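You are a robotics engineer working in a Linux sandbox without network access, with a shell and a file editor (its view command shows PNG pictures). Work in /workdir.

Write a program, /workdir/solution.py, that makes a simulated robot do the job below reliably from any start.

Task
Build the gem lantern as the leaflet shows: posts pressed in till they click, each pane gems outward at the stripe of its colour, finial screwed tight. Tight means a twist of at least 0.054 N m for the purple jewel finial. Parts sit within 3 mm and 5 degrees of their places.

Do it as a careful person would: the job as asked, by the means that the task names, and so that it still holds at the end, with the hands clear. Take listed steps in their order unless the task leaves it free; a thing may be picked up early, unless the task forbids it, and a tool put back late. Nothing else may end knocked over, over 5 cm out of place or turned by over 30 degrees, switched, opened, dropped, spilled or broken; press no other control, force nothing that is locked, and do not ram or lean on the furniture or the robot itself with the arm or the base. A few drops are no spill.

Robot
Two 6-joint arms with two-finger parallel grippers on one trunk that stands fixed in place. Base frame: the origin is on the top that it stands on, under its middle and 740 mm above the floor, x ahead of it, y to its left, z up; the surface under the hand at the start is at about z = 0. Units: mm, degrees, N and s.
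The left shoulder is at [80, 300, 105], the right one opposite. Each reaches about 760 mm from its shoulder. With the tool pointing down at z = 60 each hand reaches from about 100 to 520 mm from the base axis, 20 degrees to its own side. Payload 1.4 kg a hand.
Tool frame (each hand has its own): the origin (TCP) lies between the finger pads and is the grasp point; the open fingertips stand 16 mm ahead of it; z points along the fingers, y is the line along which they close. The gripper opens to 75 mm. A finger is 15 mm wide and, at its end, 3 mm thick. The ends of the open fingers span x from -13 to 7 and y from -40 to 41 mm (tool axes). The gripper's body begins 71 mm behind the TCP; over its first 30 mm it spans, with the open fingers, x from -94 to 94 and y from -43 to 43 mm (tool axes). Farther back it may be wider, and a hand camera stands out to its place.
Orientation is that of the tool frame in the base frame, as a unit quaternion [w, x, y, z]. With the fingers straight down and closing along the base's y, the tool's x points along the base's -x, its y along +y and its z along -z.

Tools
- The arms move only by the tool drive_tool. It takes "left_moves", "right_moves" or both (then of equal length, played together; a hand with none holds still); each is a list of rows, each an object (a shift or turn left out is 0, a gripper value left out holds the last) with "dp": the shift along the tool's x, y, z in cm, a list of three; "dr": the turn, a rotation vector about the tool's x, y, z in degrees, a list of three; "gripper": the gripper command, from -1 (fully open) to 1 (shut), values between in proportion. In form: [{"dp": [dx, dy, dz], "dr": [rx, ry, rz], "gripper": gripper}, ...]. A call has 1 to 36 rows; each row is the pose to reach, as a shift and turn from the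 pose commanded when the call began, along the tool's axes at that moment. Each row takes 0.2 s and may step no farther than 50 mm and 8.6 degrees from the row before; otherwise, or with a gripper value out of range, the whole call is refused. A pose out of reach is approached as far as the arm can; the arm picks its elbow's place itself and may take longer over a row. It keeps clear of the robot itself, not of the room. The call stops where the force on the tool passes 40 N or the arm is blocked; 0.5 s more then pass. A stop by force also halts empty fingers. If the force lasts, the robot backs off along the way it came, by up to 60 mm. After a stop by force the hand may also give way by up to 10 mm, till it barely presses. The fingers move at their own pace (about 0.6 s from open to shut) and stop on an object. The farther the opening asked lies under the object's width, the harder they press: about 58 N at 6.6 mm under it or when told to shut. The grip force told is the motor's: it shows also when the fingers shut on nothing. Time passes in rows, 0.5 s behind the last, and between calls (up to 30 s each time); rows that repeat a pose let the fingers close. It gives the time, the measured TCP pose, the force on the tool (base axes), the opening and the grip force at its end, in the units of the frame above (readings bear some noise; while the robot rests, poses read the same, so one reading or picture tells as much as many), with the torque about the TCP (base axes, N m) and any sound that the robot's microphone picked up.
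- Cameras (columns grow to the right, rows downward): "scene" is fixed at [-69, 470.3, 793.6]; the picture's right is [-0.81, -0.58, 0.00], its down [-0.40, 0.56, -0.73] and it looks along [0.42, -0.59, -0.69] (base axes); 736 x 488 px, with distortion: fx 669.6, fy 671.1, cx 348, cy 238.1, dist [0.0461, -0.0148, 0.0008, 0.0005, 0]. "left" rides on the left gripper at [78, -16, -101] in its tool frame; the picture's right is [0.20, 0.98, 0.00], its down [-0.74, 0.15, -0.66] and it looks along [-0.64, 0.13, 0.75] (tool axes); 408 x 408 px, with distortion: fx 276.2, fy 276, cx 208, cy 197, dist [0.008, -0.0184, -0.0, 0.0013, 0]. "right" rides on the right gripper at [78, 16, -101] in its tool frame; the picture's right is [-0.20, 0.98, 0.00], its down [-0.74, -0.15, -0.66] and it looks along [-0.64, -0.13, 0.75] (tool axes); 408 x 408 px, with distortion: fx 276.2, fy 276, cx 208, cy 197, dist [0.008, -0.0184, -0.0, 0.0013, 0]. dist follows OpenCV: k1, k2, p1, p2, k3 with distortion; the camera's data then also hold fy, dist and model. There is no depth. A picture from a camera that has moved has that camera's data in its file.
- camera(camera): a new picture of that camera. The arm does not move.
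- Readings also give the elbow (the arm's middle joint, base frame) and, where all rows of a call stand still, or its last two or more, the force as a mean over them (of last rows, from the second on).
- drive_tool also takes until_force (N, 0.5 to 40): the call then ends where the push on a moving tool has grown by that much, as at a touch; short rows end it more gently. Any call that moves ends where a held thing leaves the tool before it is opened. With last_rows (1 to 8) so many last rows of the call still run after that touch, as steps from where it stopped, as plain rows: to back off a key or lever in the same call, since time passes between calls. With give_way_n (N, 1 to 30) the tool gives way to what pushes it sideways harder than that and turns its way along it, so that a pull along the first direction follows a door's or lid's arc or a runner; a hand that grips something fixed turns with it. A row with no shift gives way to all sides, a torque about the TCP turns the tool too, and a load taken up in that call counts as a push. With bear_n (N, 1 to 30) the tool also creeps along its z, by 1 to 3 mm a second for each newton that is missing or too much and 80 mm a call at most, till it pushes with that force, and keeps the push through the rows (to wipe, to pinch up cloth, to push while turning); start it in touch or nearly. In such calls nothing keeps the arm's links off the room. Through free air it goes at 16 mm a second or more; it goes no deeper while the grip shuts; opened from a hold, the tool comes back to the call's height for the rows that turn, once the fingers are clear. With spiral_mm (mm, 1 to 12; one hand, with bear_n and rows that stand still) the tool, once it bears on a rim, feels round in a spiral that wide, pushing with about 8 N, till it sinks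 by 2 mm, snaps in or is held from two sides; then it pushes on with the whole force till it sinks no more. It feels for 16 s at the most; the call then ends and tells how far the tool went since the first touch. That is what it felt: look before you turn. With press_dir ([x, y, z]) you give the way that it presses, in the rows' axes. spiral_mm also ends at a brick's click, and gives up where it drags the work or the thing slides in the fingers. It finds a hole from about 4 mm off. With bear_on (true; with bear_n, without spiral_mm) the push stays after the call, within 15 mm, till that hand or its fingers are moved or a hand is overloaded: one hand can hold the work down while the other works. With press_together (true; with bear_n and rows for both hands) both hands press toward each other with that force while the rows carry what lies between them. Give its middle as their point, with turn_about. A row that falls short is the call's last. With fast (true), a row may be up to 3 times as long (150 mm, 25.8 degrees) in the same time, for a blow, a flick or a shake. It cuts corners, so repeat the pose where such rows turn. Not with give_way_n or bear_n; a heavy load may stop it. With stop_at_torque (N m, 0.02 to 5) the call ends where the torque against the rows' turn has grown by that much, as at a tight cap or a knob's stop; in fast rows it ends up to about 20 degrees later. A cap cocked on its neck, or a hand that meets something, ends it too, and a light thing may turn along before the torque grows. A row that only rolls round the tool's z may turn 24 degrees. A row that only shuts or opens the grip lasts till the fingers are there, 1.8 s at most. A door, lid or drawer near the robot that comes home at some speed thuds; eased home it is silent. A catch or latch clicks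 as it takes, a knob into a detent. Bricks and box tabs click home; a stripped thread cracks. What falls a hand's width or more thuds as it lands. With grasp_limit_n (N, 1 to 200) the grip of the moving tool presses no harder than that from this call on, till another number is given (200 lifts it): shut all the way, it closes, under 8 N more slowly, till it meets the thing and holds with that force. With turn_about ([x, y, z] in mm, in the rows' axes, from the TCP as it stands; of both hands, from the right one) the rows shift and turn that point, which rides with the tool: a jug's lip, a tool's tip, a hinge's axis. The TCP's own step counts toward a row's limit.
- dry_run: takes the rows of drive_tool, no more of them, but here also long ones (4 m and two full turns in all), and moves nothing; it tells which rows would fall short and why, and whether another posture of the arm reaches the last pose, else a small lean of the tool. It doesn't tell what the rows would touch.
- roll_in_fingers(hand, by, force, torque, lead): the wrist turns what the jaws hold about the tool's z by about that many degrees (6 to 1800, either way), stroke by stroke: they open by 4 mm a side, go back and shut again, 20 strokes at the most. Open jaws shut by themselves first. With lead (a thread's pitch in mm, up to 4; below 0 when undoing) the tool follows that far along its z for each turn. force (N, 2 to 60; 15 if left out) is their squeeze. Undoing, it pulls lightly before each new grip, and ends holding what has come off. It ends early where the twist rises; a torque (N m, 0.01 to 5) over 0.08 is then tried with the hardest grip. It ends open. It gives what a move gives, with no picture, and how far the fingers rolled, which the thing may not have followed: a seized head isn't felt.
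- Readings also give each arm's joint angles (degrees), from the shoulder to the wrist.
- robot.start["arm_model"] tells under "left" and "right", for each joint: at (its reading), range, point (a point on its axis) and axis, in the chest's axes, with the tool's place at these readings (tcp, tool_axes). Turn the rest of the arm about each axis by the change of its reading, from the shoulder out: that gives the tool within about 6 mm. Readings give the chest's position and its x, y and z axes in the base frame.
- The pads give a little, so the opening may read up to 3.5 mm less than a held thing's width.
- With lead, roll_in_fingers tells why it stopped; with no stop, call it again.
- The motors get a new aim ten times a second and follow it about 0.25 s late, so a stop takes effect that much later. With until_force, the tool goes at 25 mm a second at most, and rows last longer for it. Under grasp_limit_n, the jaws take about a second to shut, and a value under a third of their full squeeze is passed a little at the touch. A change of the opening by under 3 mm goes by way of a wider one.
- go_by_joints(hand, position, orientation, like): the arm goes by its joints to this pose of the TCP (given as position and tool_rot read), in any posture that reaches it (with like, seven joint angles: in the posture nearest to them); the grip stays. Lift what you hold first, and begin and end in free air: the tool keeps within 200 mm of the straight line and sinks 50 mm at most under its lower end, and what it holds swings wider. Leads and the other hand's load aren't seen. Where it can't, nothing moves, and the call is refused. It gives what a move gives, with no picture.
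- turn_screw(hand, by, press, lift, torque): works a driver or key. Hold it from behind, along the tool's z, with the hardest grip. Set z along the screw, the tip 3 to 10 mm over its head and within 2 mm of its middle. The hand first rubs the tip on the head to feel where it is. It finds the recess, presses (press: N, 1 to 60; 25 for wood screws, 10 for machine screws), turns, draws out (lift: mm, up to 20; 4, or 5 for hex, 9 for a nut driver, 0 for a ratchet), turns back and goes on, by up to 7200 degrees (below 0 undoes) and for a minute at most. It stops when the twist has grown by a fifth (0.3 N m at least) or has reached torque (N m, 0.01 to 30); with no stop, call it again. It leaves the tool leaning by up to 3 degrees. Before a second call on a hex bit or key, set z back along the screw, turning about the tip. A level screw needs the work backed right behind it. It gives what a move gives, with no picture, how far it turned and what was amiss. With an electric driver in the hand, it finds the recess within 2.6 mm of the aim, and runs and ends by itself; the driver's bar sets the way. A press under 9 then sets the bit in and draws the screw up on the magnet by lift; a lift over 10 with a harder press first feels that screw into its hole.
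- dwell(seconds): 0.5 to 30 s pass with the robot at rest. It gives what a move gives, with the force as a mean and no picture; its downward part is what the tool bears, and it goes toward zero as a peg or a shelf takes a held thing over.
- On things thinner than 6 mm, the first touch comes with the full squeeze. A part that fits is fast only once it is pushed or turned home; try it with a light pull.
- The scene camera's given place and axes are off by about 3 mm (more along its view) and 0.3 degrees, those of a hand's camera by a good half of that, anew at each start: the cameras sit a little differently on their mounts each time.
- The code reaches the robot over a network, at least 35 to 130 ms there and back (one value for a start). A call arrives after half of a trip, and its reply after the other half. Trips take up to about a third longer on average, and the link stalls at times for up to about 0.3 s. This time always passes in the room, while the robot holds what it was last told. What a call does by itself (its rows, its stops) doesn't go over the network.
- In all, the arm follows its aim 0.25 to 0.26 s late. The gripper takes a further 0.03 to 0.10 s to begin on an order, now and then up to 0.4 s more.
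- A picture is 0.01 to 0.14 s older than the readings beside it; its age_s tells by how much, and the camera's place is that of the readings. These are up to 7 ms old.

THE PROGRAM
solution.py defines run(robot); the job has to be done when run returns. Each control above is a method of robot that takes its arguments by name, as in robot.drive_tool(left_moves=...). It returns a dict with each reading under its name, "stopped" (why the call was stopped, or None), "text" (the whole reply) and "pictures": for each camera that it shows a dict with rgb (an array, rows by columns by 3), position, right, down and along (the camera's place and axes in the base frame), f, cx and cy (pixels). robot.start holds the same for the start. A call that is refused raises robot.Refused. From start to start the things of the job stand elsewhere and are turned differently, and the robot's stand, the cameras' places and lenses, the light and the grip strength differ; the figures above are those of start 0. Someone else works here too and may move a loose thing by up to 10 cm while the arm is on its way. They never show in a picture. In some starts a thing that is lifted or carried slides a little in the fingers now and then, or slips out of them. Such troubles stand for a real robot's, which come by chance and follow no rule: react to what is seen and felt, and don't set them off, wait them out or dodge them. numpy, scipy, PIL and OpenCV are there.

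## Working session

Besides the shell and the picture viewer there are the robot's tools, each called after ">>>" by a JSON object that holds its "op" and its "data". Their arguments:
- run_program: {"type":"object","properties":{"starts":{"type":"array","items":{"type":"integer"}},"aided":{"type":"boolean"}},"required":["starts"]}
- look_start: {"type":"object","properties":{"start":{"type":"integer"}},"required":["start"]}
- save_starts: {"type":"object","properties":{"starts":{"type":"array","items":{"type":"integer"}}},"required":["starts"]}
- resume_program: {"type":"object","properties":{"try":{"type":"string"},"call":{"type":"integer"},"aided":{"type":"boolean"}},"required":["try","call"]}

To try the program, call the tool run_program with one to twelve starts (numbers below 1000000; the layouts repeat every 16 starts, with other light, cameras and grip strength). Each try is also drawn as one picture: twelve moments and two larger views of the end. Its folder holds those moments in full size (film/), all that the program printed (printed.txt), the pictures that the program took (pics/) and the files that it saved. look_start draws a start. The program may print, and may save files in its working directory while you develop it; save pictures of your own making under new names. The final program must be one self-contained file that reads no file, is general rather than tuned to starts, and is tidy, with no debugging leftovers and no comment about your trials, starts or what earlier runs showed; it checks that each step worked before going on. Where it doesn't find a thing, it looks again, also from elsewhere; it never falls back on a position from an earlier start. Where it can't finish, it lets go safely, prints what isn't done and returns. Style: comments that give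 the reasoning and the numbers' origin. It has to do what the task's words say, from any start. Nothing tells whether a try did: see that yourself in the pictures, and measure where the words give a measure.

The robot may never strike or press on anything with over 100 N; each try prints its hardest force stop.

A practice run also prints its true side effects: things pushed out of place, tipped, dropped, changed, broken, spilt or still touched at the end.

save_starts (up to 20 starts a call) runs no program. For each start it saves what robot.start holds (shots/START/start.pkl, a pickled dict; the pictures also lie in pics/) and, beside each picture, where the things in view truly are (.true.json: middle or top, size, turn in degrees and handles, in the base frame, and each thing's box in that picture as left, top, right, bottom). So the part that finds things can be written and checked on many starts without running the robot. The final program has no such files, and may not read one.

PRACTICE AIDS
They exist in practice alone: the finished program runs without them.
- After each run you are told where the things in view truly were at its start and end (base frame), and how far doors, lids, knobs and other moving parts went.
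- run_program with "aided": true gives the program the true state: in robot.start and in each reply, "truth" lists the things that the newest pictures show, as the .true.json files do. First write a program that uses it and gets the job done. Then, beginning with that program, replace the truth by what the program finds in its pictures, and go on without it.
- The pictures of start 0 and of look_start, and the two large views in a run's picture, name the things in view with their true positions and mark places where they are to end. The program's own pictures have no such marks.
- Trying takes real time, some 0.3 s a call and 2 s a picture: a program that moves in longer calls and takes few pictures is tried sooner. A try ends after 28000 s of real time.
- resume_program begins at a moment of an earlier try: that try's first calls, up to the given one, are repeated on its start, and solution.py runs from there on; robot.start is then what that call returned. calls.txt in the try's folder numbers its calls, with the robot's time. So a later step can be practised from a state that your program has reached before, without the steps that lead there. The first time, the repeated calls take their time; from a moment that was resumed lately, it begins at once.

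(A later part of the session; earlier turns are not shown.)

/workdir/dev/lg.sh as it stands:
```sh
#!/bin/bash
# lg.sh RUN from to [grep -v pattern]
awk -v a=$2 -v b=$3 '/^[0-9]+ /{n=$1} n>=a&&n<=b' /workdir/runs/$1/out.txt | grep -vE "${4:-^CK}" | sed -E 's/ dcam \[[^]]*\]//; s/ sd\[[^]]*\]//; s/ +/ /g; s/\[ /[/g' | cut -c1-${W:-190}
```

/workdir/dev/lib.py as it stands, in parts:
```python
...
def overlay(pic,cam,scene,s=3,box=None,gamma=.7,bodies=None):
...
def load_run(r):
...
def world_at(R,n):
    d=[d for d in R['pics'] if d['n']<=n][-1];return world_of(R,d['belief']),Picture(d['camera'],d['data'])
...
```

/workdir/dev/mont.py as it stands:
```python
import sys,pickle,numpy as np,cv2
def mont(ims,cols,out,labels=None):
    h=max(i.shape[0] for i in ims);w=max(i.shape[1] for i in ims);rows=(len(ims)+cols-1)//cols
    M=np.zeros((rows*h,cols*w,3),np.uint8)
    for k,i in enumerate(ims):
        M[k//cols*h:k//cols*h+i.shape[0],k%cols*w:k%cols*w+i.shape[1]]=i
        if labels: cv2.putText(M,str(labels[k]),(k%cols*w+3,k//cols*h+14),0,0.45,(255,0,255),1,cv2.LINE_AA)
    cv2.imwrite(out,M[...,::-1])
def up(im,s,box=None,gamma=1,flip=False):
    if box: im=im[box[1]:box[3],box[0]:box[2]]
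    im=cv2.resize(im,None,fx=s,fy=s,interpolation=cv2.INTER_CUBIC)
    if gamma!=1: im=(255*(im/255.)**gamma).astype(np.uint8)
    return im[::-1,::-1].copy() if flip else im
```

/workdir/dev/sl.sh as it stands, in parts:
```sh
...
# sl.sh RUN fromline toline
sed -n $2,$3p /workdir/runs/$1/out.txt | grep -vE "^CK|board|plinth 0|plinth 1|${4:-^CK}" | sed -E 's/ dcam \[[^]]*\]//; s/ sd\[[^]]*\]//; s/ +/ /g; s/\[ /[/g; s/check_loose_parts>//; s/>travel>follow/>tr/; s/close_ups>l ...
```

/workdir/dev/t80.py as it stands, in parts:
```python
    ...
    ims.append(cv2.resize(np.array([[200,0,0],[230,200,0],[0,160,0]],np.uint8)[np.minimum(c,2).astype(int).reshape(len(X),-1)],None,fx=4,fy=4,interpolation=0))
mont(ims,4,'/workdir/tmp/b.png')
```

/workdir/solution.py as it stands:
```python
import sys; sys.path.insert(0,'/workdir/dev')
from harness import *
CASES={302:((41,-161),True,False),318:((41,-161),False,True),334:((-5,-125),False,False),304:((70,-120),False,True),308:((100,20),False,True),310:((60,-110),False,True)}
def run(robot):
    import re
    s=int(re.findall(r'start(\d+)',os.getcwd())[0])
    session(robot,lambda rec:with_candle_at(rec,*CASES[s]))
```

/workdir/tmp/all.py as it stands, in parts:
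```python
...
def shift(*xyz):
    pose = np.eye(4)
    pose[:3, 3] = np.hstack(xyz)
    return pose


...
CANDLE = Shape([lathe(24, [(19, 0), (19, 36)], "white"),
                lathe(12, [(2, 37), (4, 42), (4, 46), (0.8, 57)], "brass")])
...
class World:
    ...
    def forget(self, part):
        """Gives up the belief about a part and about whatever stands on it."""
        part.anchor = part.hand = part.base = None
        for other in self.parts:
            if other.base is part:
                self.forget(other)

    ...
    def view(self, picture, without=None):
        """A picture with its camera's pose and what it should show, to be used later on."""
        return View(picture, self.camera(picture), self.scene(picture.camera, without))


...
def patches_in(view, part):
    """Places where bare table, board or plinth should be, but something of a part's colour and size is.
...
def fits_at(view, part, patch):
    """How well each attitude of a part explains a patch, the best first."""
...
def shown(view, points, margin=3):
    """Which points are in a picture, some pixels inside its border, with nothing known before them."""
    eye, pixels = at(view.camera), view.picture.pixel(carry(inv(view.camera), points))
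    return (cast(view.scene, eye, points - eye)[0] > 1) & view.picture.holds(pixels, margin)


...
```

>>> {"op": "run_program", "data": {"starts": [302,318,334,304,308,310], "aided": true}}

```text
start 302: the program ran to its end; ended at 147 s after 72 calls; force stops 0; side effects: none; picture: runs/050_start302/film.png
truly, at the start (base frame, mm): battery candle middle [89.0, -108.0, 29.0], turned 103.0 degrees; blue gem pane middle [403.0, 205.0, 58.0], turned -90.0 degrees; yellow gem pane middle [403.0, 85.0, 58.0], turned -90.0 degrees; green gem pane middle [403.0, -295.0, 58.0], turned -90.0 degrees; red gem pane middle [403.0, -415.0, 58.0], turned -90.0 degrees; black lantern roof middle [196.0, -378.0, 38.0], turned 91.0 degrees; grooved corner post middle [260.0, 210.0, 70.0], turned -90.0 degrees; grooved corner post middle [260.0, 160.0, 70.0], turned -90.0 degrees; grooved corner post middle [260.0, 110.0, 70.0], turned -90.0 degrees; grooved corner post middle [260.0, 60.0, 70.0], turned -90.0 degrees; purple jewel finial middle [369.0, -458.0, 25.0], turned 124.0 degrees; white washing basket middle [415.0, 440.0, 30.0], turned -90.0 degrees; pink t-shirt middle [314.0, 435.0, 36.0], its own corners (two of the hem, then the upper outer ends) [[307.0, 499.0, 5.0], [294.0, 467.0, 6.0], [333.0, 357.0, 5.0], [282.0, 513.0, 6.0]], the middle of its top edge [346.0, 494.0, 37.0], 20% lying open; yellow t-shirt middle [558.0, 435.0, 36.0], its own corners (two of the hem, then the upper outer ends) [[551.0, 499.0, 5.0], [538.0, 467.0, 6.0], [577.0, 357.0, 5.0], [526.0, 513.0, 6.0]], the middle of its top edge [590.0, 494.0, 37.0], 20% lying open; black lantern plinth middle [310.0, -105.0, 21.0], turned -90.0 degrees; lantern project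 board middle [345.0, -105.0, 16.0], turned -90.0 degrees
truly, at the end (base frame, mm): battery candle middle [84.0, -128.0, 19.0], turned 122.0 degrees; blue gem pane middle [403.0, 205.0, 58.0], turned -90.0 degrees; yellow gem pane middle [403.0, 85.0, 58.0], turned -90.0 degrees; green gem pane middle [403.0, -295.0, 58.0], turned -90.0 degrees; red gem pane middle [403.0, -415.0, 58.0], turned -90.0 degrees; black lantern roof middle [196.0, -378.0, 38.0], turned 91.0 degrees; grooved corner post middle [260.0, 210.0, 70.0], turned -90.0 degrees; grooved corner post middle [260.0, 160.0, 70.0], turned -90.0 degrees; grooved corner post middle [260.0, 110.0, 70.0], turned -90.0 degrees; grooved corner post middle [260.0, 60.0, 70.0], turned -90.0 degrees; purple jewel finial middle [369.0, -458.0, 25.0], turned 124.0 degrees; black lantern plinth middle [310.0, -105.0, 21.0], turned -90.0 degrees; pink t-shirt middle [314.0, 435.0, 36.0], its own corners (two of the hem, then the upper outer ends) [[307.0, 499.0, 5.0], [294.0, 467.0, 6.0], [333.0, 357.0, 5.0], [282.0, 513.0, 6.0]], the middle of its top edge [346.0, 494.0, 37.0], 20% lying open; lantern project board middle [345.0, -105.0, 16.0], turned -90.0 degrees; white washing basket middle [415.0, 440.0, 30.0], turned -90.0 degrees; yellow t-shirt middle [558.0, 435.0, 36.0], its own corners (two of the hem, then the upper outer ends) [[551.0, 499.0, 5.0], [538.0, 467.0, 6.0], [577.0, 357.0, 5.0], [526.0, 513.0, 6.0]], the middle of its top edge [590.0, 494.0, 37.0], 20% lying open
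47 plan [('right', np.float64(0.6))]
                                      ~~~~~~~~~~~~~~~~~~~~~~~~~~~~~~~~~~~~~~~~~~~^^
  File "/workdir/runs/050_start302/all.py", line 1868, in run
    self.release()
    ~~~~~~~~~~~~^^
  File "/workdir/runs/050_start302/all.py", line 2165, in release
    self.sight()
    ~~~~~~~~~~^^
  File "/workdir/runs/050_start302/all.py", line 1885, in sight
    raise Lost(self.part)
sol.Lost: lost the candle

calls 72 real 240 cpu 18

start 318: the program ran to its end; ended at 599 s after 259 calls; force stops 0; side effects: none; picture: runs/050_start318/film.png
truly, at the start (base frame, mm): battery candle middle [89.0, -108.0, 29.0], turned 103.0 degrees; blue gem pane middle [403.0, 205.0, 58.0], turned -90.0 degrees; yellow gem pane middle [403.0, 85.0, 58.0], turned -90.0 degrees; green gem pane middle [403.0, -295.0, 58.0], turned -90.0 degrees; red gem pane middle [403.0, -415.0, 58.0], turned -90.0 degrees; black lantern roof middle [196.0, -378.0, 38.0], turned 91.0 degrees; grooved corner post middle [260.0, 210.0, 70.0], turned -90.0 degrees; grooved corner post middle [260.0, 160.0, 70.0], turned -90.0 degrees; grooved corner post middle [260.0, 110.0, 70.0], turned -90.0 degrees; grooved corner post middle [260.0, 60.0, 70.0], turned -90.0 degrees; purple jewel finial middle [369.0, -458.0, 25.0], turned 124.0 degrees; white washing basket middle [415.0, 440.0, 30.0], turned -90.0 degrees; pink t-shirt middle [314.0, 435.0, 36.0], its own corners (two of the hem, then the upper outer ends) [[307.0, 499.0, 5.0], [294.0, 467.0, 6.0], [333.0, 357.0, 5.0], [282.0, 513.0, 6.0]], the middle of its top edge [346.0, 494.0, 37.0], 20% lying open; yellow t-shirt middle [558.0, 435.0, 36.0], its own corners (two of the hem, then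 the upper outer ends) [[551.0, 499.0, 5.0], [538.0, 467.0, 6.0], [577.0, 357.0, 5.0], [526.0, 513.0, 6.0]], the middle of its top edge [590.0, 494.0, 37.0], 20% lying open; black lantern plinth middle [310.0, -105.0, 21.0], turned -90.0 degrees; lantern project board middle [345.0, -105.0, 16.0], turned -90.0 degrees
truly, at the end (base frame, mm): battery candle middle [310.0, -106.0, 54.0], turned 149.0 degrees; blue gem pane middle [403.0, 205.0, 58.0], turned -90.0 degrees; yellow gem pane middle [403.0, 85.0, 58.0], turned -90.0 degrees; green gem pane middle [403.0, -295.0, 58.0], turned -90.0 degrees; red gem pane middle [403.0, -415.0, 58.0], turned -90.0 degrees; black lantern roof middle [196.0, -378.0, 38.0], turned 91.0 degrees; grooved corner post middle [260.0, 210.0, 70.0], turned -90.0 degrees; grooved corner post middle [260.0, 160.0, 70.0], turned -90.0 degrees; grooved corner post middle [260.0, 110.0, 70.0], turned -90.0 degrees; grooved corner post middle [260.0, 60.0, 70.0], turned -90.0 degrees; purple jewel finial middle [369.0, -458.0, 25.0], turned 124.0 degrees; pink t-shirt middle [314.0, 435.0, 36.0], its own corners (two of the hem, then the upper outer ends) [[307.0, 499.0, 5.0], [294.0, 467.0, 6.0], [333.0, 357.0, 5.0], [282.0, 513.0, 6.0]], the middle of its top edge [346.0, 494.0, 37.0], 20% lying open; white washing basket middle [415.0, 440.0, 30.0], turned -90.0 degrees; black lantern plinth middle [310.0, -105.0, 21.0], turned -90.0 degrees; yellow t-shirt middle [558.0, 435.0, 36.0], its own corners (two of the hem, then the upper outer ends) [[551.0, 499.0, 5.0], [538.0, 467.0, 6.0], [577.0, 357.0, 5.0], [526.0, 513.0, 6.0]], the middle of its top edge [590.0, 494.0, 37.0], 20% lying open
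47 plan [('right', np.float64(0.6))]
70 hidden
97 Lost the candle; looking for it
115 Lost the candle; looking for it
125 Lost the candle; looking for it
154 candle in
258 survey 42
calls 259 real 731 cpu 38

start 334: the program ran to its end; ended at 1745 s after 525 calls; force stops 0; side effects: none; picture: runs/050_start334/film.png
truly, at the start (base frame, mm): battery candle middle [89.0, -108.0, 29.0], turned 103.0 degrees; blue gem pane middle [403.0, 205.0, 58.0], turned -90.0 degrees; yellow gem pane middle [403.0, 85.0, 58.0], turned -90.0 degrees; green gem pane middle [403.0, -295.0, 58.0], turned -90.0 degrees; red gem pane middle [403.0, -415.0, 58.0], turned -90.0 degrees; black lantern roof middle [196.0, -378.0, 38.0], turned 91.0 degrees; grooved corner post middle [260.0, 210.0, 70.0], turned -90.0 degrees; grooved corner post middle [260.0, 160.0, 70.0], turned -90.0 degrees; grooved corner post middle [260.0, 110.0, 70.0], turned -90.0 degrees; grooved corner post middle [260.0, 60.0, 70.0], turned -90.0 degrees; purple jewel finial middle [369.0, -458.0, 25.0], turned 124.0 degrees; white washing basket middle [415.0, 440.0, 30.0], turned -90.0 degrees; pink t-shirt middle [314.0, 435.0, 36.0], its own corners (two of the hem, then the upper outer ends) [[307.0, 499.0, 5.0], [294.0, 467.0, 6.0], [333.0, 357.0, 5.0], [282.0, 513.0, 6.0]], the middle of its top edge [346.0, 494.0, 37.0], 20% lying open; yellow t-shirt middle [558.0, 435.0, 36.0], its own corners (two of the hem, then the upper outer ends) [[551.0, 499.0, 5.0], [538.0, 467.0, 6.0], [577.0, 357.0, 5.0], [526.0, 513.0, 6.0]], the middle of its top edge [590.0, 494.0, 37.0], 20% lying open; black lantern plinth middle [310.0, -105.0, 21.0], turned -90.0 degrees; lantern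 project board middle [345.0, -105.0, 16.0], turned -90.0 degrees
truly, at the end (base frame, mm): battery candle middle [-6.0, -122.0, 29.0], turned -123.0 degrees; blue gem pane middle [403.0, 205.0, 58.0], turned -90.0 degrees; yellow gem pane middle [403.0, 85.0, 58.0], turned -90.0 degrees; green gem pane middle [403.0, -295.0, 58.0], turned -90.0 degrees; red gem pane middle [403.0, -415.0, 58.0], turned -90.0 degrees; black lantern roof middle [196.0, -378.0, 38.0], turned 91.0 degrees; grooved corner post middle [260.0, 210.0, 70.0], turned -90.0 degrees; grooved corner post middle [260.0, 160.0, 70.0], turned -90.0 degrees; grooved corner post middle [260.0, 110.0, 70.0], turned -90.0 degrees; grooved corner post middle [260.0, 60.0, 70.0], turned -90.0 degrees; purple jewel finial middle [369.0, -458.0, 25.0], turned 124.0 degrees; gem lantern leaflet middle [628.0, -85.0, 133.0], turned -81.0 degrees; lantern project board middle [345.0, -105.0, 16.0], turned -90.0 degrees; black lantern plinth middle [310.0, -105.0, 21.0], turned -90.0 degrees; pink t-shirt middle [314.0, 435.0, 36.0], its own corners (two of the hem, then the upper outer ends) [[307.0, 499.0, 5.0], [294.0, 467.0, 6.0], [333.0, 357.0, 5.0], [282.0, 513.0, 6.0]], the middle of its top edge [346.0, 494.0, 37.0], 20% lying open; white washing basket middle [415.0, 440.0, 30.0], turned -90.0 degrees
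43 plan [('right', np.float64(0.4))]
67 hidden
178 The candle is nowhere to be seen
295 The candle is nowhere to be seen
406 The candle is nowhere to be seen
525 The candle is nowhere to be seen
_start334/all.py", line 2364, in install
    self.scout.check_loose_parts(part)
    ~~~~~~~~~~~~~~~~~~~~~~~~~~~~^^^^^^
  File "/workdir/runs/050_start334/all.py", line 1596, in check_loose_parts
    self.find(part)
    ~~~~~~~~~^^^^^^
  File "/workdir/runs/050_start334/all.py", line 1621, in find
    raise Stuck(f"the {part.name} is nowhere to be seen")
sol.Stuck: the candle is nowhere to be seen

calls 525 real 1806 cpu 414

start 304: the program ran to its end; ended at 478 s after 205 calls; force stops 0; side effects: none; picture: runs/050_start304/film.png
truly, at the start (base frame, mm): battery candle middle [415.0, -174.0, 38.0], turned 106.0 degrees; blue gem pane middle [403.0, 105.0, 58.0], turned -90.0 degrees; yellow gem pane middle [403.0, -15.0, 58.0], turned -90.0 degrees; green gem pane middle [403.0, -395.0, 58.0], turned -90.0 degrees; red gem pane middle [403.0, -515.0, 58.0], turned -90.0 degrees; black lantern roof middle [219.0, -448.0, 40.0], turned -41.0 degrees; grooved corner post middle [260.0, 110.0, 70.0], turned -90.0 degrees; grooved corner post middle [260.0, 60.0, 70.0], turned -90.0 degrees; grooved corner post middle [260.0, 10.0, 70.0], turned -90.0 degrees; grooved corner post middle [260.0, -40.0, 70.0], turned -90.0 degrees; purple jewel finial middle [236.0, -593.0, 25.0], turned 171.0 degrees; white washing basket middle [415.0, 340.0, 30.0], turned -90.0 degrees; pink t-shirt middle [314.0, 335.0, 36.0], its own corners (two of the hem, then the upper outer ends) [[307.0, 399.0, 5.0], [294.0, 367.0, 6.0], [333.0, 257.0, 5.0], [282.0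, 413.0, 6.0]], the middle of its top edge [346.0, 394.0, 37.0], 20% lying open; black lantern plinth middle [310.0, -205.0, 21.0], turned -90.0 degrees; lantern project board middle [345.0, -205.0, 16.0], turned -90.0 degrees; yellow t-shirt middle [558.0, 335.0, 36.0], its own corners (two of the hem, then the upper outer ends) [[551.0, 399.0, 5.0], [538.0, 367.0, 6.0], [577.0, 257.0, 5.0], [526.0, 413.0, 6.0]], the middle of its top edge [590.0, 394.0, 37.0], 20% lying open
truly, at the end (base frame, mm): battery candle middle [310.0, -206.0, 54.0], turned -72.0 degrees; blue gem pane middle [403.0, 105.0, 58.0], turned -90.0 degrees; yellow gem pane middle [403.0, -15.0, 58.0], turned -90.0 degrees; green gem pane middle [403.0, -395.0, 58.0], turned -90.0 degrees; red gem pane middle [403.0, -515.0, 58.0], turned -90.0 degrees; black lantern roof middle [219.0, -448.0, 40.0], turned -41.0 degrees; grooved corner post middle [260.0, 110.0, 70.0], turned -90.0 degrees; grooved corner post middle [260.0, 60.0, 70.0], turned -90.0 degrees; grooved corner post middle [260.0, 10.0, 70.0], turned -90.0 degrees; grooved corner post middle [260.0, -40.0, 70.0], turned -90.0 degrees; purple jewel finial middle [236.0, -593.0, 25.0], turned 171.0 degrees; pink t-shirt middle [314.0, 335.0, 36.0], its own corners (two of the hem, then the upper outer ends) [[307.0, 399.0, 5.0], [294.0, 367.0, 6.0], [333.0, 257.0, 5.0], [282.0, 413.0, 6.0]], the middle of its top edge [346.0, 394.0, 37.0], 20% lying open; black lantern plinth middle [310.0, -205.0, 21.0], turned -90.0 degrees; white washing basket middle [415.0, 340.0, 30.0], turned -90.0 degrees; lantern project board middle [345.0, -205.0, 16.0], turned -90.0 degrees; yellow t-shirt middle [558.0, 335.0, 36.0], its own corners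 (two of the hem, then the upper outer ends) [[551.0, 399.0, 5.0], [538.0, 367.0, 6.0], [577.0, 257.0, 5.0], [526.0, 413.0, 6.0]], the middle of its top edge [590.0, 394.0, 37.0], 20% lying open
51 plan [('right', np.float64(0.5))]
72 hidden
109 candle in
204 survey 41
calls 205 real 626 cpu 31

start 308: the program ran to its end; ended at 554 s after 231 calls; force stops 0; side effects: none; picture: runs/050_start308/film.png
truly, at the start (base frame, mm): battery candle middle [334.0, -20.0, 38.0], turned -102.0 degrees; blue gem pane middle [403.0, 405.0, 58.0], turned -90.0 degrees; yellow gem pane middle [403.0, 285.0, 58.0], turned -90.0 degrees; green gem pane middle [403.0, -95.0, 58.0], turned -90.0 degrees; red gem pane middle [403.0, -215.0, 58.0], turned -90.0 degrees; black lantern roof middle [285.0, -150.0, 40.0], turned -90.0 degrees; grooved corner post middle [260.0, 410.0, 70.0], turned -90.0 degrees; grooved corner post middle [260.0, 360.0, 70.0], turned -90.0 degrees; grooved corner post middle [260.0, 310.0, 70.0], turned -90.0 degrees; grooved corner post middle [260.0, 260.0, 70.0], turned -90.0 degrees; purple jewel finial middle [230.0, -269.0, 25.0], turned 161.0 degrees; black lantern plinth middle [310.0, 95.0, 21.0], turned -90.0 degrees; lantern project board middle [345.0, 95.0, 16.0], turned -90.0 degrees; gem lantern leaflet middle [633.0, 200.0, 133.0], turned -97.0 degrees; white washing basket middle [415.0, 640.0, 30.0], turned -90.0 degrees; yellow t-shirt middle [558.0, 635.0, 36.0], its own corners (two of the hem, then the upper outer ends) [[551.0, 699.0, 5.0], [538.0, 667.0, 6.0], [577.0, 557.0, 5.0], [526.0, 713.0, 6.0]], the middle of its top edge [590.0, 694.0, 37.0], 20% lying open
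truly, at the end (base frame, mm): battery candle middle [310.0, 95.0, 54.0], turned -102.0 degrees; blue gem pane middle [403.0, 405.0, 58.0], turned -90.0 degrees; yellow gem pane middle [403.0, 285.0, 58.0], turned -90.0 degrees; green gem pane middle [403.0, -95.0, 58.0], turned -90.0 degrees; red gem pane middle [403.0, -215.0, 58.0], turned -90.0 degrees; black lantern roof middle [285.0, -150.0, 40.0], turned -90.0 degrees; grooved corner post middle [260.0, 410.0, 70.0], turned -90.0 degrees; grooved corner post middle [260.0, 360.0, 70.0], turned -90.0 degrees; grooved corner post middle [260.0, 310.0, 70.0], turned -90.0 degrees; grooved corner post middle [260.0, 260.0, 70.0], turned -90.0 degrees; black lantern plinth middle [310.0, 95.0, 21.0], turned -90.0 degrees; lantern project board middle [345.0, 95.0, 16.0], turned -90.0 degrees
51 plan [('left', np.float64(0.6))]
77 hidden
112 candle in
230 survey 48
calls 231 real 707 cpu 33

start 310: the program ran to its end; ended at 513 s after 213 calls; force stops 0; side effects: none; picture: runs/050_start310/film.png
truly, at the start (base frame, mm): battery candle middle [406.0, -172.0, 38.0], turned 97.0 degrees; blue gem pane middle [353.0, 455.0, 58.0], turned -90.0 degrees; yellow gem pane middle [353.0, 335.0, 58.0], turned -90.0 degrees; green gem pane middle [353.0, -45.0, 58.0], turned -90.0 degrees; red gem pane middle [353.0, -165.0, 58.0], turned -90.0 degrees; black lantern roof middle [243.0, -51.0, 40.0], turned -107.0 degrees; grooved corner post middle [210.0, 460.0, 70.0], turned -90.0 degrees; grooved corner post middle [210.0, 410.0, 70.0], turned -90.0 degrees; grooved corner post middle [210.0, 360.0, 70.0], turned -90.0 degrees; grooved corner post middle [210.0, 310.0, 70.0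], turned -90.0 degrees; purple jewel finial middle [243.0, -247.0, 25.0], turned -46.0 degrees; pink t-shirt middle [264.0, 685.0, 36.0], its own corners (two of the hem, then the upper outer ends) [[257.0, 749.0, 5.0], [244.0, 717.0, 6.0], [283.0, 607.0, 5.0], [232.0, 763.0, 6.0]], the middle of its top edge [296.0, 744.0, 37.0], 20% lying open; white washing basket middle [365.0, 690.0, 30.0], turned -90.0 degrees; yellow t-shirt middle [508.0, 685.0, 36.0], its own corners (two of the hem, then the upper outer ends) [[501.0, 749.0, 5.0], [488.0, 717.0, 6.0], [527.0, 607.0, 5.0], [476.0, 763.0, 6.0]], the middle of its top edge [540.0, 744.0, 37.0], 20% lying open; black lantern plinth middle [260.0, 145.0, 21.0], turned -90.0 degrees; lantern project board middle [295.0, 145.0, 16.0], turned -90.0 degrees
truly, at the end (base frame, mm): battery candle middle [260.0, 145.0, 54.0], turned -176.0 degrees; blue gem pane middle [353.0, 455.0, 58.0], turned -90.0 degrees; yellow gem pane middle [353.0, 335.0, 58.0], turned -90.0 degrees; green gem pane middle [353.0, -45.0, 58.0], turned -90.0 degrees; red gem pane middle [353.0, -165.0, 58.0], turned -90.0 degrees; black lantern roof middle [243.0, -51.0, 40.0], turned -107.0 degrees; grooved corner post middle [210.0, 460.0, 70.0], turned -90.0 degrees; grooved corner post middle [210.0, 410.0, 70.0], turned -90.0 degrees; grooved corner post middle [210.0, 360.0, 70.0], turned -90.0 degrees; grooved corner post middle [210.0, 310.0, 70.0], turned -90.0 degrees; purple jewel finial middle [243.0, -247.0, 25.0], turned -46.0 degrees; black lantern plinth middle [260.0, 145.0, 21.0], turned -90.0 degrees; lantern project board middle [295.0, 145.0, 16.0], turned -90.0 degrees; pink t-shirt middle [264.0, 685.0, 36.0],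 its own corners (two of the hem, then the upper outer ends) [[257.0, 749.0, 5.0], [244.0, 717.0, 6.0], [283.0, 607.0, 5.0], [232.0, 763.0, 6.0]], the middle of its top edge [296.0, 744.0, 37.0], 20% lying open
43 plan [('right', np.float64(0.5))]
66 hidden
114 candle in
212 survey 38
calls 213 real 640 cpu 37
```

```bash
cd /workdir && cp tmp/solution_045.py solution.py; W=170 dev/lg.sh 050_start302 47 72 '^CK|  board |  plinth ' | awk '/own \[/{if(o++)next} !/own \[/{o=0} 1' | head -70; echo; W=150 dev/lg.sh 050_start318 88 136 '^CK|  board |  plinth |park|look_at>follow|fits' | sed 's/check_loose_parts>//' | head -90; echo; grep -E "fits candle \[-3[0-3]|EXAMINED candle" runs/050_start334/out.txt | head -30 | cut -c1-140
```

```text
47 PIC right check_loose_parts>find>examine>close_ups>look_at>look
EXAMINED finial True [69.4 -338. 17.5] r[-24.2 -49.3 -120. ] [57.4 -353.3 12.1] r[2.7 1. 11.5]
PLAN candle [('right', 0.6, 5)]
! plan [('right', np.float64(0.6))]
PLAN candle [('right', 0.6, 5)]
48 R pick>travel>follow 25 t116 [94.9 -123.6 86. ] F [-0.1 0.2 1.1] tz 0.01 w 54.1 g0 
49 PIC right pick>sight>look
 candle 0.83 [-221.1 -3.9 1.4] r[0. 0.5 4.6] 
 candle 0.83 [-221.1 -3.9 1.5] r[0. 0.5 4.6] 
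 candle 0.83 [-221.1 -3.8 1.5] r[0.1 0.5 4.7] 
50 R pick>line 3 t118 [97. -120.6 86.7] F [-0.5 -0.9 -1.1] tz -0.01 w 54.1 g0 
51 R pick>line 11 until_force=12 t122 [97.4 -118.5 32.4] F [-0.1 0.1 0.7] tz -0.02 w 54.1 g0 
52 PIC right pick>sight>look
 candle 0.69 [-221.2 -3.9 1.4] r[0.1 0.5 4.2] 
 candle 0.69 [-221.2 -3.7 1.7] r[0.3 0.5 4.1] 
 candle 0.70 [-221.4 -3.1 1.8] r[0.3 0.4 3.5] 
53 R pick>settle>line 3 t123 [96.9 -118. 32.4] F [-0.3 -1.5 -0.5] tz 0.02 w 54.1 g0 
54 R pick>settle>line 3 t124 [95.9 -118.2 32.4] F [0.5 1.1 0. ] tz 0.01 w 54.1 g0 
55 R pick>settle>line 3 t125 [95.7 -119.5 33.3] F [0.3 1.2 0.2] tz 0.06 w 54.1 g0 
56 R pick>grip 6 grasp_limit_n=30 t128 [95.8 -120.2 33.2] F [0. 0.3 -0. ] tz 0.00 w 36.8 g26 
57 R lift>bring 10 t130 [96.3 -121.3 60.8] F [0.1 0.2 -1.1] tz 0.04 w 36.8 g26 
 TRUE battery candle [-221. -4. 56.] 103.0 0
58 R hover>travel>follow 16 t134 [45.7 -169.5 74.9] F [1. 0.9 0.1] tz -0.01 w 36.8 g26 right hand out of reach, approached as far as the arm can: row 12 (row 12: the arm 
 TRUE battery candle [-272. -52. 69.] 39.0 1
59 PIC right hover>watch>look
 candle 0.67 [-272.6 -52.4 42.4] r[1.4 0.7 -60.1] own [-1.1 -0. -0. -0.7 1.2 0.1]
60 PIC scene hover>look
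61 R approach>line 12 t136 [45.9 -170. 74.2] F [-0.2 -0.7 -0.9] tz -0.02 w 36.8 g27 right hand out of reach, approached as far as the arm can: row 3 (row 3: the arm would
62 PIC right approach>watch>look
 candle 0.67 [-272.6 -52.5 41.6] r[1.5 0.7 -60.1] own [-1.2 0. 0. -0.8 1.3 0.2]
63 R approach>align>settle>line 6 t137 [45.9 -169.9 74.2] F [0.2 0. -0.5] tz 0.01 w 36.8 g26 right hand out of reach, approached as far as the arm can: row 1 (row 1: the 
64 R approach>align>settle>line 6 t138 [45.9 -169.9 74.2] F [-0.3 0.6 -0.4] tz -0.03 w 36.8 g26 right hand out of reach, approached as far as the arm can: row 1 (row 1: t
65 R approach>align>settle>line 6 t139 [45.9 -169.9 74.2] F [-0.8 -0.4 -0.4] tz 0.02 w 36.8 g26 right hand out of reach, approached as far as the arm can: row 1 (row 1: t
66 R approach>align>settle>line 6 t139 [45.9 -169.9 74.3] F [0.8 0. -0.3] tz 0.02 w 36.8 g26 right hand out of reach, approached as far as the arm can: row 1 (row 1: the 
67 R land>lower>line 23 t141 [45.9 -169.9 74.3] F [-0.5 -0.4 -0.5] tz 0.02 w 36.8 g26 right hand out of reach, approached as far as the arm can: row 4 (row 4: the arm wou
 strain at 2.0: 39.6 slack 0.0 [-2. 0.1 41.7]
68 R release>grip 3 t142 [45.9 -169.9 74.3] F [0.1 -0. -0.1] tz 0.03 w 53.8 g0 
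 TRUE battery candle [-226. -23. 19.] 122.0 90
69 R release>line 4 t144 [46.5 -170.2 85. ] F [-0.2 -0. -0.9] tz 0.01 w 53.8 g0 
70 PIC right release>sight>look
 candle 0.10 [-271.5 -54.2 0. ] r[0. 0. -59.9] 
 candle 0.19 [-271.5 -54.2 0. ] r[0. 0. -59.9] 
 candle 0.22 [-271.5 -54.2 0. ] r[0. 0. -59.9] 
71 R back_off>grip 3 t145 [46.5 -170.1 85.1] F [0.1 0.3 -0.5] tz 0.02 w 53.8 g0 
72 R back_off>line 3 t147 [46.6 -169.9 86.2] F [-0.3 -0.4 -0.9] tz 0.01 w 53.8 g0 
Traceback (most recent call last):
 File "/workdir/dev/harness.py", line 92, in session
 try: body(rec)
 ~~~~^^^^^
 File "solution.py", line 7, in <lambda>
 session(robot,lambda rec:with_candle_at(rec,*CASES[s]))
 ~~~~~~~~~~~~~~^^^^^^^^^^^^^^^
 File "/workdir/dev/harness.py", line 150, in with_candle_at
 x=S.plan(w,w.candle,goal)[0];B.arms[S.OTHER[x.hand]].park();S.Transfer(w,B.arms[x.hand],w.candle,x).run()
 ~~~~~~~~~~~~~~~~~~~~~~~~~~~~~~~~~~~~~~~~~~~^^
 File "/workdir/runs/050_start302/all.py", line 1868, in run
 self.release()
 ~~~~~~~~~~~~^^
 File "/workdir/runs/050_start302/all.py", line 2165, in release
 self.sight()
 ~~~~~~~~~~^^
 File "/workdir/runs/050_start302/all.py", line 1885, in sight
 raise Lost(self.part)
sol.Lost: lost the candle

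88 R pick>line 3 t194 [54.4 -167.4 89.4] F [-0.4 0.1 -0.2] tz 0.01 w 53.8 g0 
89 R pick>line 11 until_force=12 t195 [54. -169.2 76.4] F [-0.1 1.1 0.6] tz 0.01 w 53.8 g0 right hand out of reach, approached as far as the arm can: 
90 PIC right pick>sight>look
 candle 0.81 [-263.9 -51.7 2.1] r[-0.1 0.4 -2.2] 
 candle 0.79 [-264. -51.5 2.4] r[1.1 0.9 -2.3] 
 candle 0.82 [-264. -51.4 2.5] r[1.2 0.9 -2.1] 
91 R pick>settle>line 3 t197 [54.5 -168.8 76.6] F [-0.4 0.7 0.3] tz 0.01 w 53.8 g0 
92 R pick>settle>line 6 t198 [54. -169. 75.9] F [0.2 1. 0.7] tz -0.05 w 53.8 g0 right hand out of reach, approached as far as the arm can: row 1 (row 
93 R pick>settle>line 6 t198 [54. -169. 75.9] F [-0.1 1.1 0. ] tz -0.04 w 53.8 g0 right hand out of reach, approached as far as the arm can: row 1 (ro
94 R pick>settle>line 6 t199 [54. -169. 75.9] F [0.1 1.8 0. ] tz 0.01 w 53.8 g0 right hand out of reach, approached as far as the arm can: row 1 (row 
95 R pick>grip 6 grasp_limit_n=30 t203 [54.6 -168.8 75. ] F [0.1 0.1 -0. ] tz -0.01 w 2.0 g34 
96 R back_off>grip 3 t204 [54.6 -168.8 75. ] F [-0.2 -0.1 -0.1] tz -0.01 w 53.7 g0 
97 R back_off>line 5 t206 [55.4 -169.6 89.6] F [-0.2 0. -0.5] tz -0.01 w 53.7 g0 
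! Lost the candle; looking for it
98 PIC scene check_plinth>look
 roof 0.88 [-109. -272.9 7.8] r[-7. -0.1 1. ] 
 roof 0.88 [-109. -272.9 7.4] r[-7.1 -0.1 1. ] 
 roof 0.88 [-109. -272.8 7. ] r[-6.8 -0.5 1. ] 
 finial 0.90 [59.4 -353.4 11.4] r[-3.2 2.5 19.9] 
 finial 0.92 [59.5 -353.6 11.5] r[-4. 2.7 20.8] 
 finial 0.90 [60. -353.8 11.5] r[-5. 3. 23.3] 
100 PIC right find>confirm>close_ups>look_at>look
 candle 0.77 [-262.2 -53.4 1.4] r[0.4 -0. -2.6] 
 candle 0.77 [-262.1 -53.4 1.3] r[0.4 -0. -2.7] 
 candle 0.75 [-262.1 -53.5 1.4] r[0.3 -0. -3.4] 
102 PIC right find>confirm>close_ups>look_at>look
 candle 0.77 [-261.9 -53.3 1. ] r[0.2 0. -2.1] 
 candle 0.80 [-261.8 -52.7 0.4] r[-0.3 -0.2 -2. ] 
 candle 0.77 [-261.6 -52.2 0.1] r[-0.6 -0.4 -1.5] 
PLAN candle [('left', 1.6, 25)]
104 L pick>travel>follow 30 t226 [53.6 -152.2 93.2] F [0.1 -0.2 0.2] tz 0.01 w 54.0 g0 
105 PIC left pick>sight>look
 candle 0.96 [-261.9 -53.2 1. ] r[0.1 0.1 -2.5] 
106 L pick>line 3 t228 [50.2 -153.2 94.8] F [0.5 0.6 -0.1] tz -0.01 w 54.0 g0 
107 L pick>line 11 until_force=12 t230 [49.8 -154. 69.6] F [0.7 0.2 0.3] tz -0.04 w 54.0 g0 left hand out of reach, approached as far as the arm can: 
108 PIC left pick>sight>look
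 candle 0.95 [-261.9 -53.2 1. ] r[0.1 0.1 -2.3] 
109 L pick>settle>line 3 t231 [49.8 -153.9 69.5] F [-0. 0.3 0.5] tz -0.02 w 54.0 g0 
110 L pick>settle>line 5 t232 [49.8 -153.9 69.5] F [0.6 0.7 0.8] tz -0.03 w 54.0 g0 left hand out of reach, approached as far as the arm can: row 1 (r
111 L pick>settle>line 5 t233 [49.7 -153.9 69.5] F [-0.7 -0.8 0.6] tz -0.01 w 54.0 g0 left hand out of reach, approached as far as the arm can: row 1 
112 L pick>settle>line 5 t234 [49.7 -153.9 69.4] F [-0.9 -0.1 0.3] tz 0.00 w 54.0 g0 left hand out of reach, approached as far as the arm can: row 1 (
113 L pick>grip 6 grasp_limit_n=30 t237 [48.7 -154.6 68.9] F [0.6 -1.1 1.1] tz 0.02 w 6.9 g35 
114 L back_off>grip 3 t239 [48.9 -153.7 68.1] F [0.3 -0.8 0.4] tz 0.00 w 54.3 g0 
115 L back_off>line 7 t241 [49.9 -152.7 95.7] F [-0. 0.2 -0.7] tz -0.03 w 54.3 g0 
! Lost the candle; looking for it
116 PIC scene check_plinth>look
 finial 0.88 [59.8 -353.4 11.4] r[-4.2 2.6 20.8] 
 finial 0.90 [60. -353.3 11.4] r[-4.8 2.6 21.3] 
 finial 0.88 [60.3 -353.4 11.4] r[-5. 3.2 21.2] 
119 PIC right find>confirm>close_ups>look_at>look
 candle 0.77 [-262.7 -53.2 1.2] r[-0. -0.1 -1.6] 
 candle 0.77 [-262.6 -53.2 1.1] r[-0. -0.1 -1.8] 
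 candle 0.76 [-262.7 -53.2 1.2] r[0. -0. -2.2] 
121 PIC right find>confirm>close_ups>look_at>look
 candle 0.71 [-262.5 -53.1 0.9] r[-0.2 0. -0.7] 
 candle 0.80 [-262.2 -52.2 0. ] r[-1.7 -0.4 -0.3] 
 candle 0.76 [-262.4 -51.6 -0.5] r[-1.5 -0.6 0.5] 
PLAN candle [('right', 1.7, 0)]
122 R pick>travel>follow 18 t262 [53.3 -168.8 87.7] F [0.1 -0.1 0.2] tz 0.03 w 53.7 g0 
 TRUE battery candle [-201. -42. 29.] 131.0 0
123 PIC right pick>sight>look
 candle 0.08 [-262.5 -53.1 0.9] r[-0.2 0. -0.7] 
 candle 0.15 [-262.5 -53.1 0.9] r[-0.2 0. -0.7] 
 candle 0.11 [-262.5 -53.1 0.9] r[-0.2 0. -0.7] 
124 R back_off>grip 3 t263 [53.3 -168.8 87.7] F [0.3 -0.2 -0.1] tz 0.01 w 53.7 g0 
125 R back_off>line 3 t265 [53.7 -168.9 88.6] F [-0.3 -0.1 -1. ] tz 0.00 w 53.7 g0 
! Lost the candle; looking for it
126 PIC scene check_plinth>look
 roof 0.87 [-109. -272.8 7.5] r[-7. -0.2 1. ] 
 roof 0.88 [-109. -272.8 7. ] r[-7.1 -0.4 1. ] 
 roof 0.88 [-108.9 -272.7 6.8] r[-7.2 -0.5 1. ] 
 finial 0.92 [60.1 -353.3 11.5] r[-4.9 2.5 21.4] 
128 PIC right find>confirm>close_ups>look_at>look
 candle 0.17 [-262.5 -53.1 0.9] r[-0.2 0. -0.7] 
 candle 0.21 [-262.5 -53.1 0.9] r[-0.2 0. -0.7] 
 candle 0.27 [-262.5 -53.1 0.9] r[-0.2 0. -0.7] 
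130 PIC right find>examine>close_ups>look_at>look
132 PIC right find>examine>close_ups>look_at>look
EXAMINED candle True [-194.6 -40.8 -3.4] r[-5.1 -1.3 7.8] [-201.7 -42.4 -0. ] r[-0.1 0.4 -3.7]
PLAN candle [('right', 1.6, 0)]
133 R pick>travel>follow 7 t279 [113.7 -158.9 86.8] F [0.2 0.3 0.1] tz -0.02 w 54.5 g0 
134 PIC right pick>sight>look
 candle 0.88 [-201.7 -42.9 0.9] r[0.2 0.6 -3.5] 
 candle 0.88 [-201.7 -43. 1. ] r[0.2 0.6 -3.5] 
 candle 0.89 [-201.7 -43. 1. ] r[0.1 0.6 -3.3] 
135 R pick>line 3 t281 [115.1 -159. 86.6] F [-0.2 0.6 -0.2] tz -0.01 w 54.5 g0 
136 R pick>line 11 until_force=12 t284 [114.9 -160.3 34.1] F [-0.1 -0.1 0.5] tz -0.01 w 54.5 g0 

EXAMINED candle True [-219.9   -2.9   -0.2] r[-1.   1.1 -1.1] [-221.1   -3.8    0.6] r[0.  0.4 1.2]
     fits candle [-304.2 -531.    25. ] [(-3.6, 0.24, 131), (-4.3, 0.22, 130), (-5.3, 0.14, 90)]
     fits candle [-322.9 -402.    25. ] [(-5.7, 0.08, 90), (-6.3, 0.25, 94), (-6.7, 0.06, 131)]
     fits candle [-331.9 -447.    25. ] [(-8.0, 0.15, 131), (-9.2, 0.15, 91), (-10.2, 0.21, 93)]
     fits candle [-337.6  375.    25. ] [(4.8, 0.61, 129), (-1.5, 0.25, 133), (-5.3, 0.37, 94)]
     fits candle [-337.6  -72.    25. ] [(-0.9, 0.49, 125), (-4.2, 0.39, 131), (-4.5, 0.4, 123)]
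     fits candle [-316.6 -564.    25. ] [(-8.4, 0.25, 129), (-9.7, 0.21, 129), (-10.3, 0.33, 140)]
     fits candle [-322.6 -558.    25. ] [(-8.5, 0.23, 127), (-9.6, 0.28, 132), (-11.0, 0.23, 125)]
     fits candle [-313.6 -498.    25. ] [(-6.4, 0.08, 131), (-6.4, 0.15, 131), (-7.4, 0.22, 131)]
     fits candle [-325.6 -558.    25. ] [(-3.6, 0.39, 92), (-4.4, 0.21, 134), (-5.3, 0.27, 89)]
     fits candle [-322.5 -558.    25. ] [(-8.1, 0.27, 126), (-9.0, 0.27, 128), (-12.5, 0.28, 133)]
     fits candle [-307.5 -423.    25. ] [(-14.9, 0.0, 131), (-16.8, 0.0, 131), (-16.9, 0.0, 132)]
EXAMINED candle False [ 202.3 -103.2   39.6] r[ -39.9   -6.6 -173. ] 
     fits candle [-301.5 -519.    25. ] [(-3.1, 0.21, 132), (-3.7, 0.0, 90), (-4.7, 0.2, 133)]
     fits candle [-322.7 -402.    25. ] [(-7.1, 0.29, 95), (-7.3, 0.05, 132), (-7.7, 0.23, 128)]
     fits candle [-334.6 -444.    25. ] [(-6.5, 0.1, 131), (-7.5, 0.19, 132), (-8.2, 0.39, 97)]
     fits candle [-319.6 -561.    25. ] [(-8.5, 0.27, 129), (-10.1, 0.19, 129), (-10.2, 0.33, 139)]
     fits candle [-322.6 -558.    25. ] [(-7.8, 0.24, 128), (-8.5, 0.29, 126), (-11.4, 0.26, 126)]
     fits candle [-310.6 -423.    25. ] [(-16.1, 0.0, 131), (-16.8, 0.0, 131), (-18.3, 0.0, 130)]
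     fits candle [-322.6 -501.    25. ] [(-4.6, 0.06, 132), (-5.5, 0.26, 132), (-5.5, 0.15, 90)]
     fits candle [-325.6 -561.    25. ] [(-4.0, 0.37, 90), (-5.1, 0.28, 88), (-6.1, 0.2, 131)]
     fits candle [-322.5 -558.    25. ] [(-8.5, 0.25, 129), (-9.0, 0.26, 128), (-11.8, 0.29, 133)]
     fits candle [-304.5 -423.    25. ] [(-14.2, 0.0, 131), (-14.8, 0.0, 131), (-16.0, 0.0, 132)]
EXAMINED candle False [203.4 -99.5  39. ] r[ -39.7  -10.6 -167. ] 
EXAMINED candle False [224.5 -81.3  36.5] r[ 22.7 -38.5 -60.3] 
     fits candle [-304.6 -525.    25. ] [(0.0, 0, 91), (0.0, 0, 94), (-3.1, 0.3, 130)]
     fits candle [-319.6 -396.    25. ] [(-6.4, 0.06, 131), (-6.9, 0.18, 129), (-6.9, 0.07, 89)]
     fits candle [-331.6 -441.    25. ] [(-7.3, 0.09, 131), (-7.8, 0.05, 131), (-9.3, 0.3, 96)]
     fits candle [-337.6  -75.    25. ] [(-3.7, 0.43, 127), (-4.9, 0.38, 123), (-6.3, 0.32, 134)]
     fits candle [-322.6 -558.    25. ] [(-8.9, 0.24, 127), (-9.6, 0.25, 132), (-11.5, 0.26, 126)]
```

```bash
cd /workdir/dev && cat > t81.py <<'E'
from lib import *
ims=[];lab=[]
def add(R,n,P,s):
    w,p=world_at(R,n);w.forget(w.candle);v=w.view(p)
    ims.append(cv2.resize(overlay(p,v.camera,[(CANDLE,P)]+v.scene,2,gamma=1,bodies=[0]),(380,380),interpolation=cv2.INTER_AREA));lab.append(f'{s} {n}')
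R=load_run('050_start302')
for d in [d for d in R['pics'] if d['camera']!='scene'][-3:]: add(R,d['n'],shift(-269,-56,0),302)
R=load_run('050_start318')
for d in [d for d in R['pics'] if d['camera']!='scene' and 90<d['n']<135 and 'pick' in d['who']][:3]: add(R,d['n'],shift(-269,-56,0),318)
R=load_run('050_start334');c=np.array([[-316,-17,30.]]);k=0
for d in R['pics']:
    if 67<d['n']<178 and d['camera']!='scene' and k<4:
        w,p=world_at(R,d['n']);v=w.view(p)
        if shown(v,c)[0]: add(R,d['n'],shift(-316,-17,0),334);k+=1;print(d['n'],patches_in(v,w.candle),fits_at(v,w.candle,c[0])[0][:2])
mont(ims,5,'/workdir/tmp/b.png',lab)
E
python3 t81.py
```

```text
75 [array([-115.18, -525.  ,   25.  ]), array([-103.18, -150.  ,   25.  ]), array([  -4.18, -525.  ,   25.  ]), array([-103.18,  -48.  ,   25.  ]), array([-304.18, -531.  ,   25.  ]), array([  88.82, -390.  ,   25.  ])] (np.float64(14.493434026283625), 0.7348223472878945)
77 [array([ -67.24, -507.  ,   25.  ]), array([-106.24,   21.  ,   25.  ]), array([-196.24, -288.  ,   25.  ]), array([ 106.76, -501.  ,   25.  ]), array([-247.24,   60.  ,   25.  ]), array([ -67.24, -348.  ,   25.  ])] (np.float64(21.916315363438184), 0.8663399768637549)
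79 [array([-115.44,  108.  ,   25.  ]), array([ 169.56, -168.  ,   25.  ]), array([-226.44,  117.  ,   25.  ]), array([-184.44, -513.  ,   25.  ]), array([ -25.44, -513.  ,   25.  ]), array([ -64.44, -351.  ,   25.  ])] (np.float64(19.764896952576088), 0.873596876142297)
```

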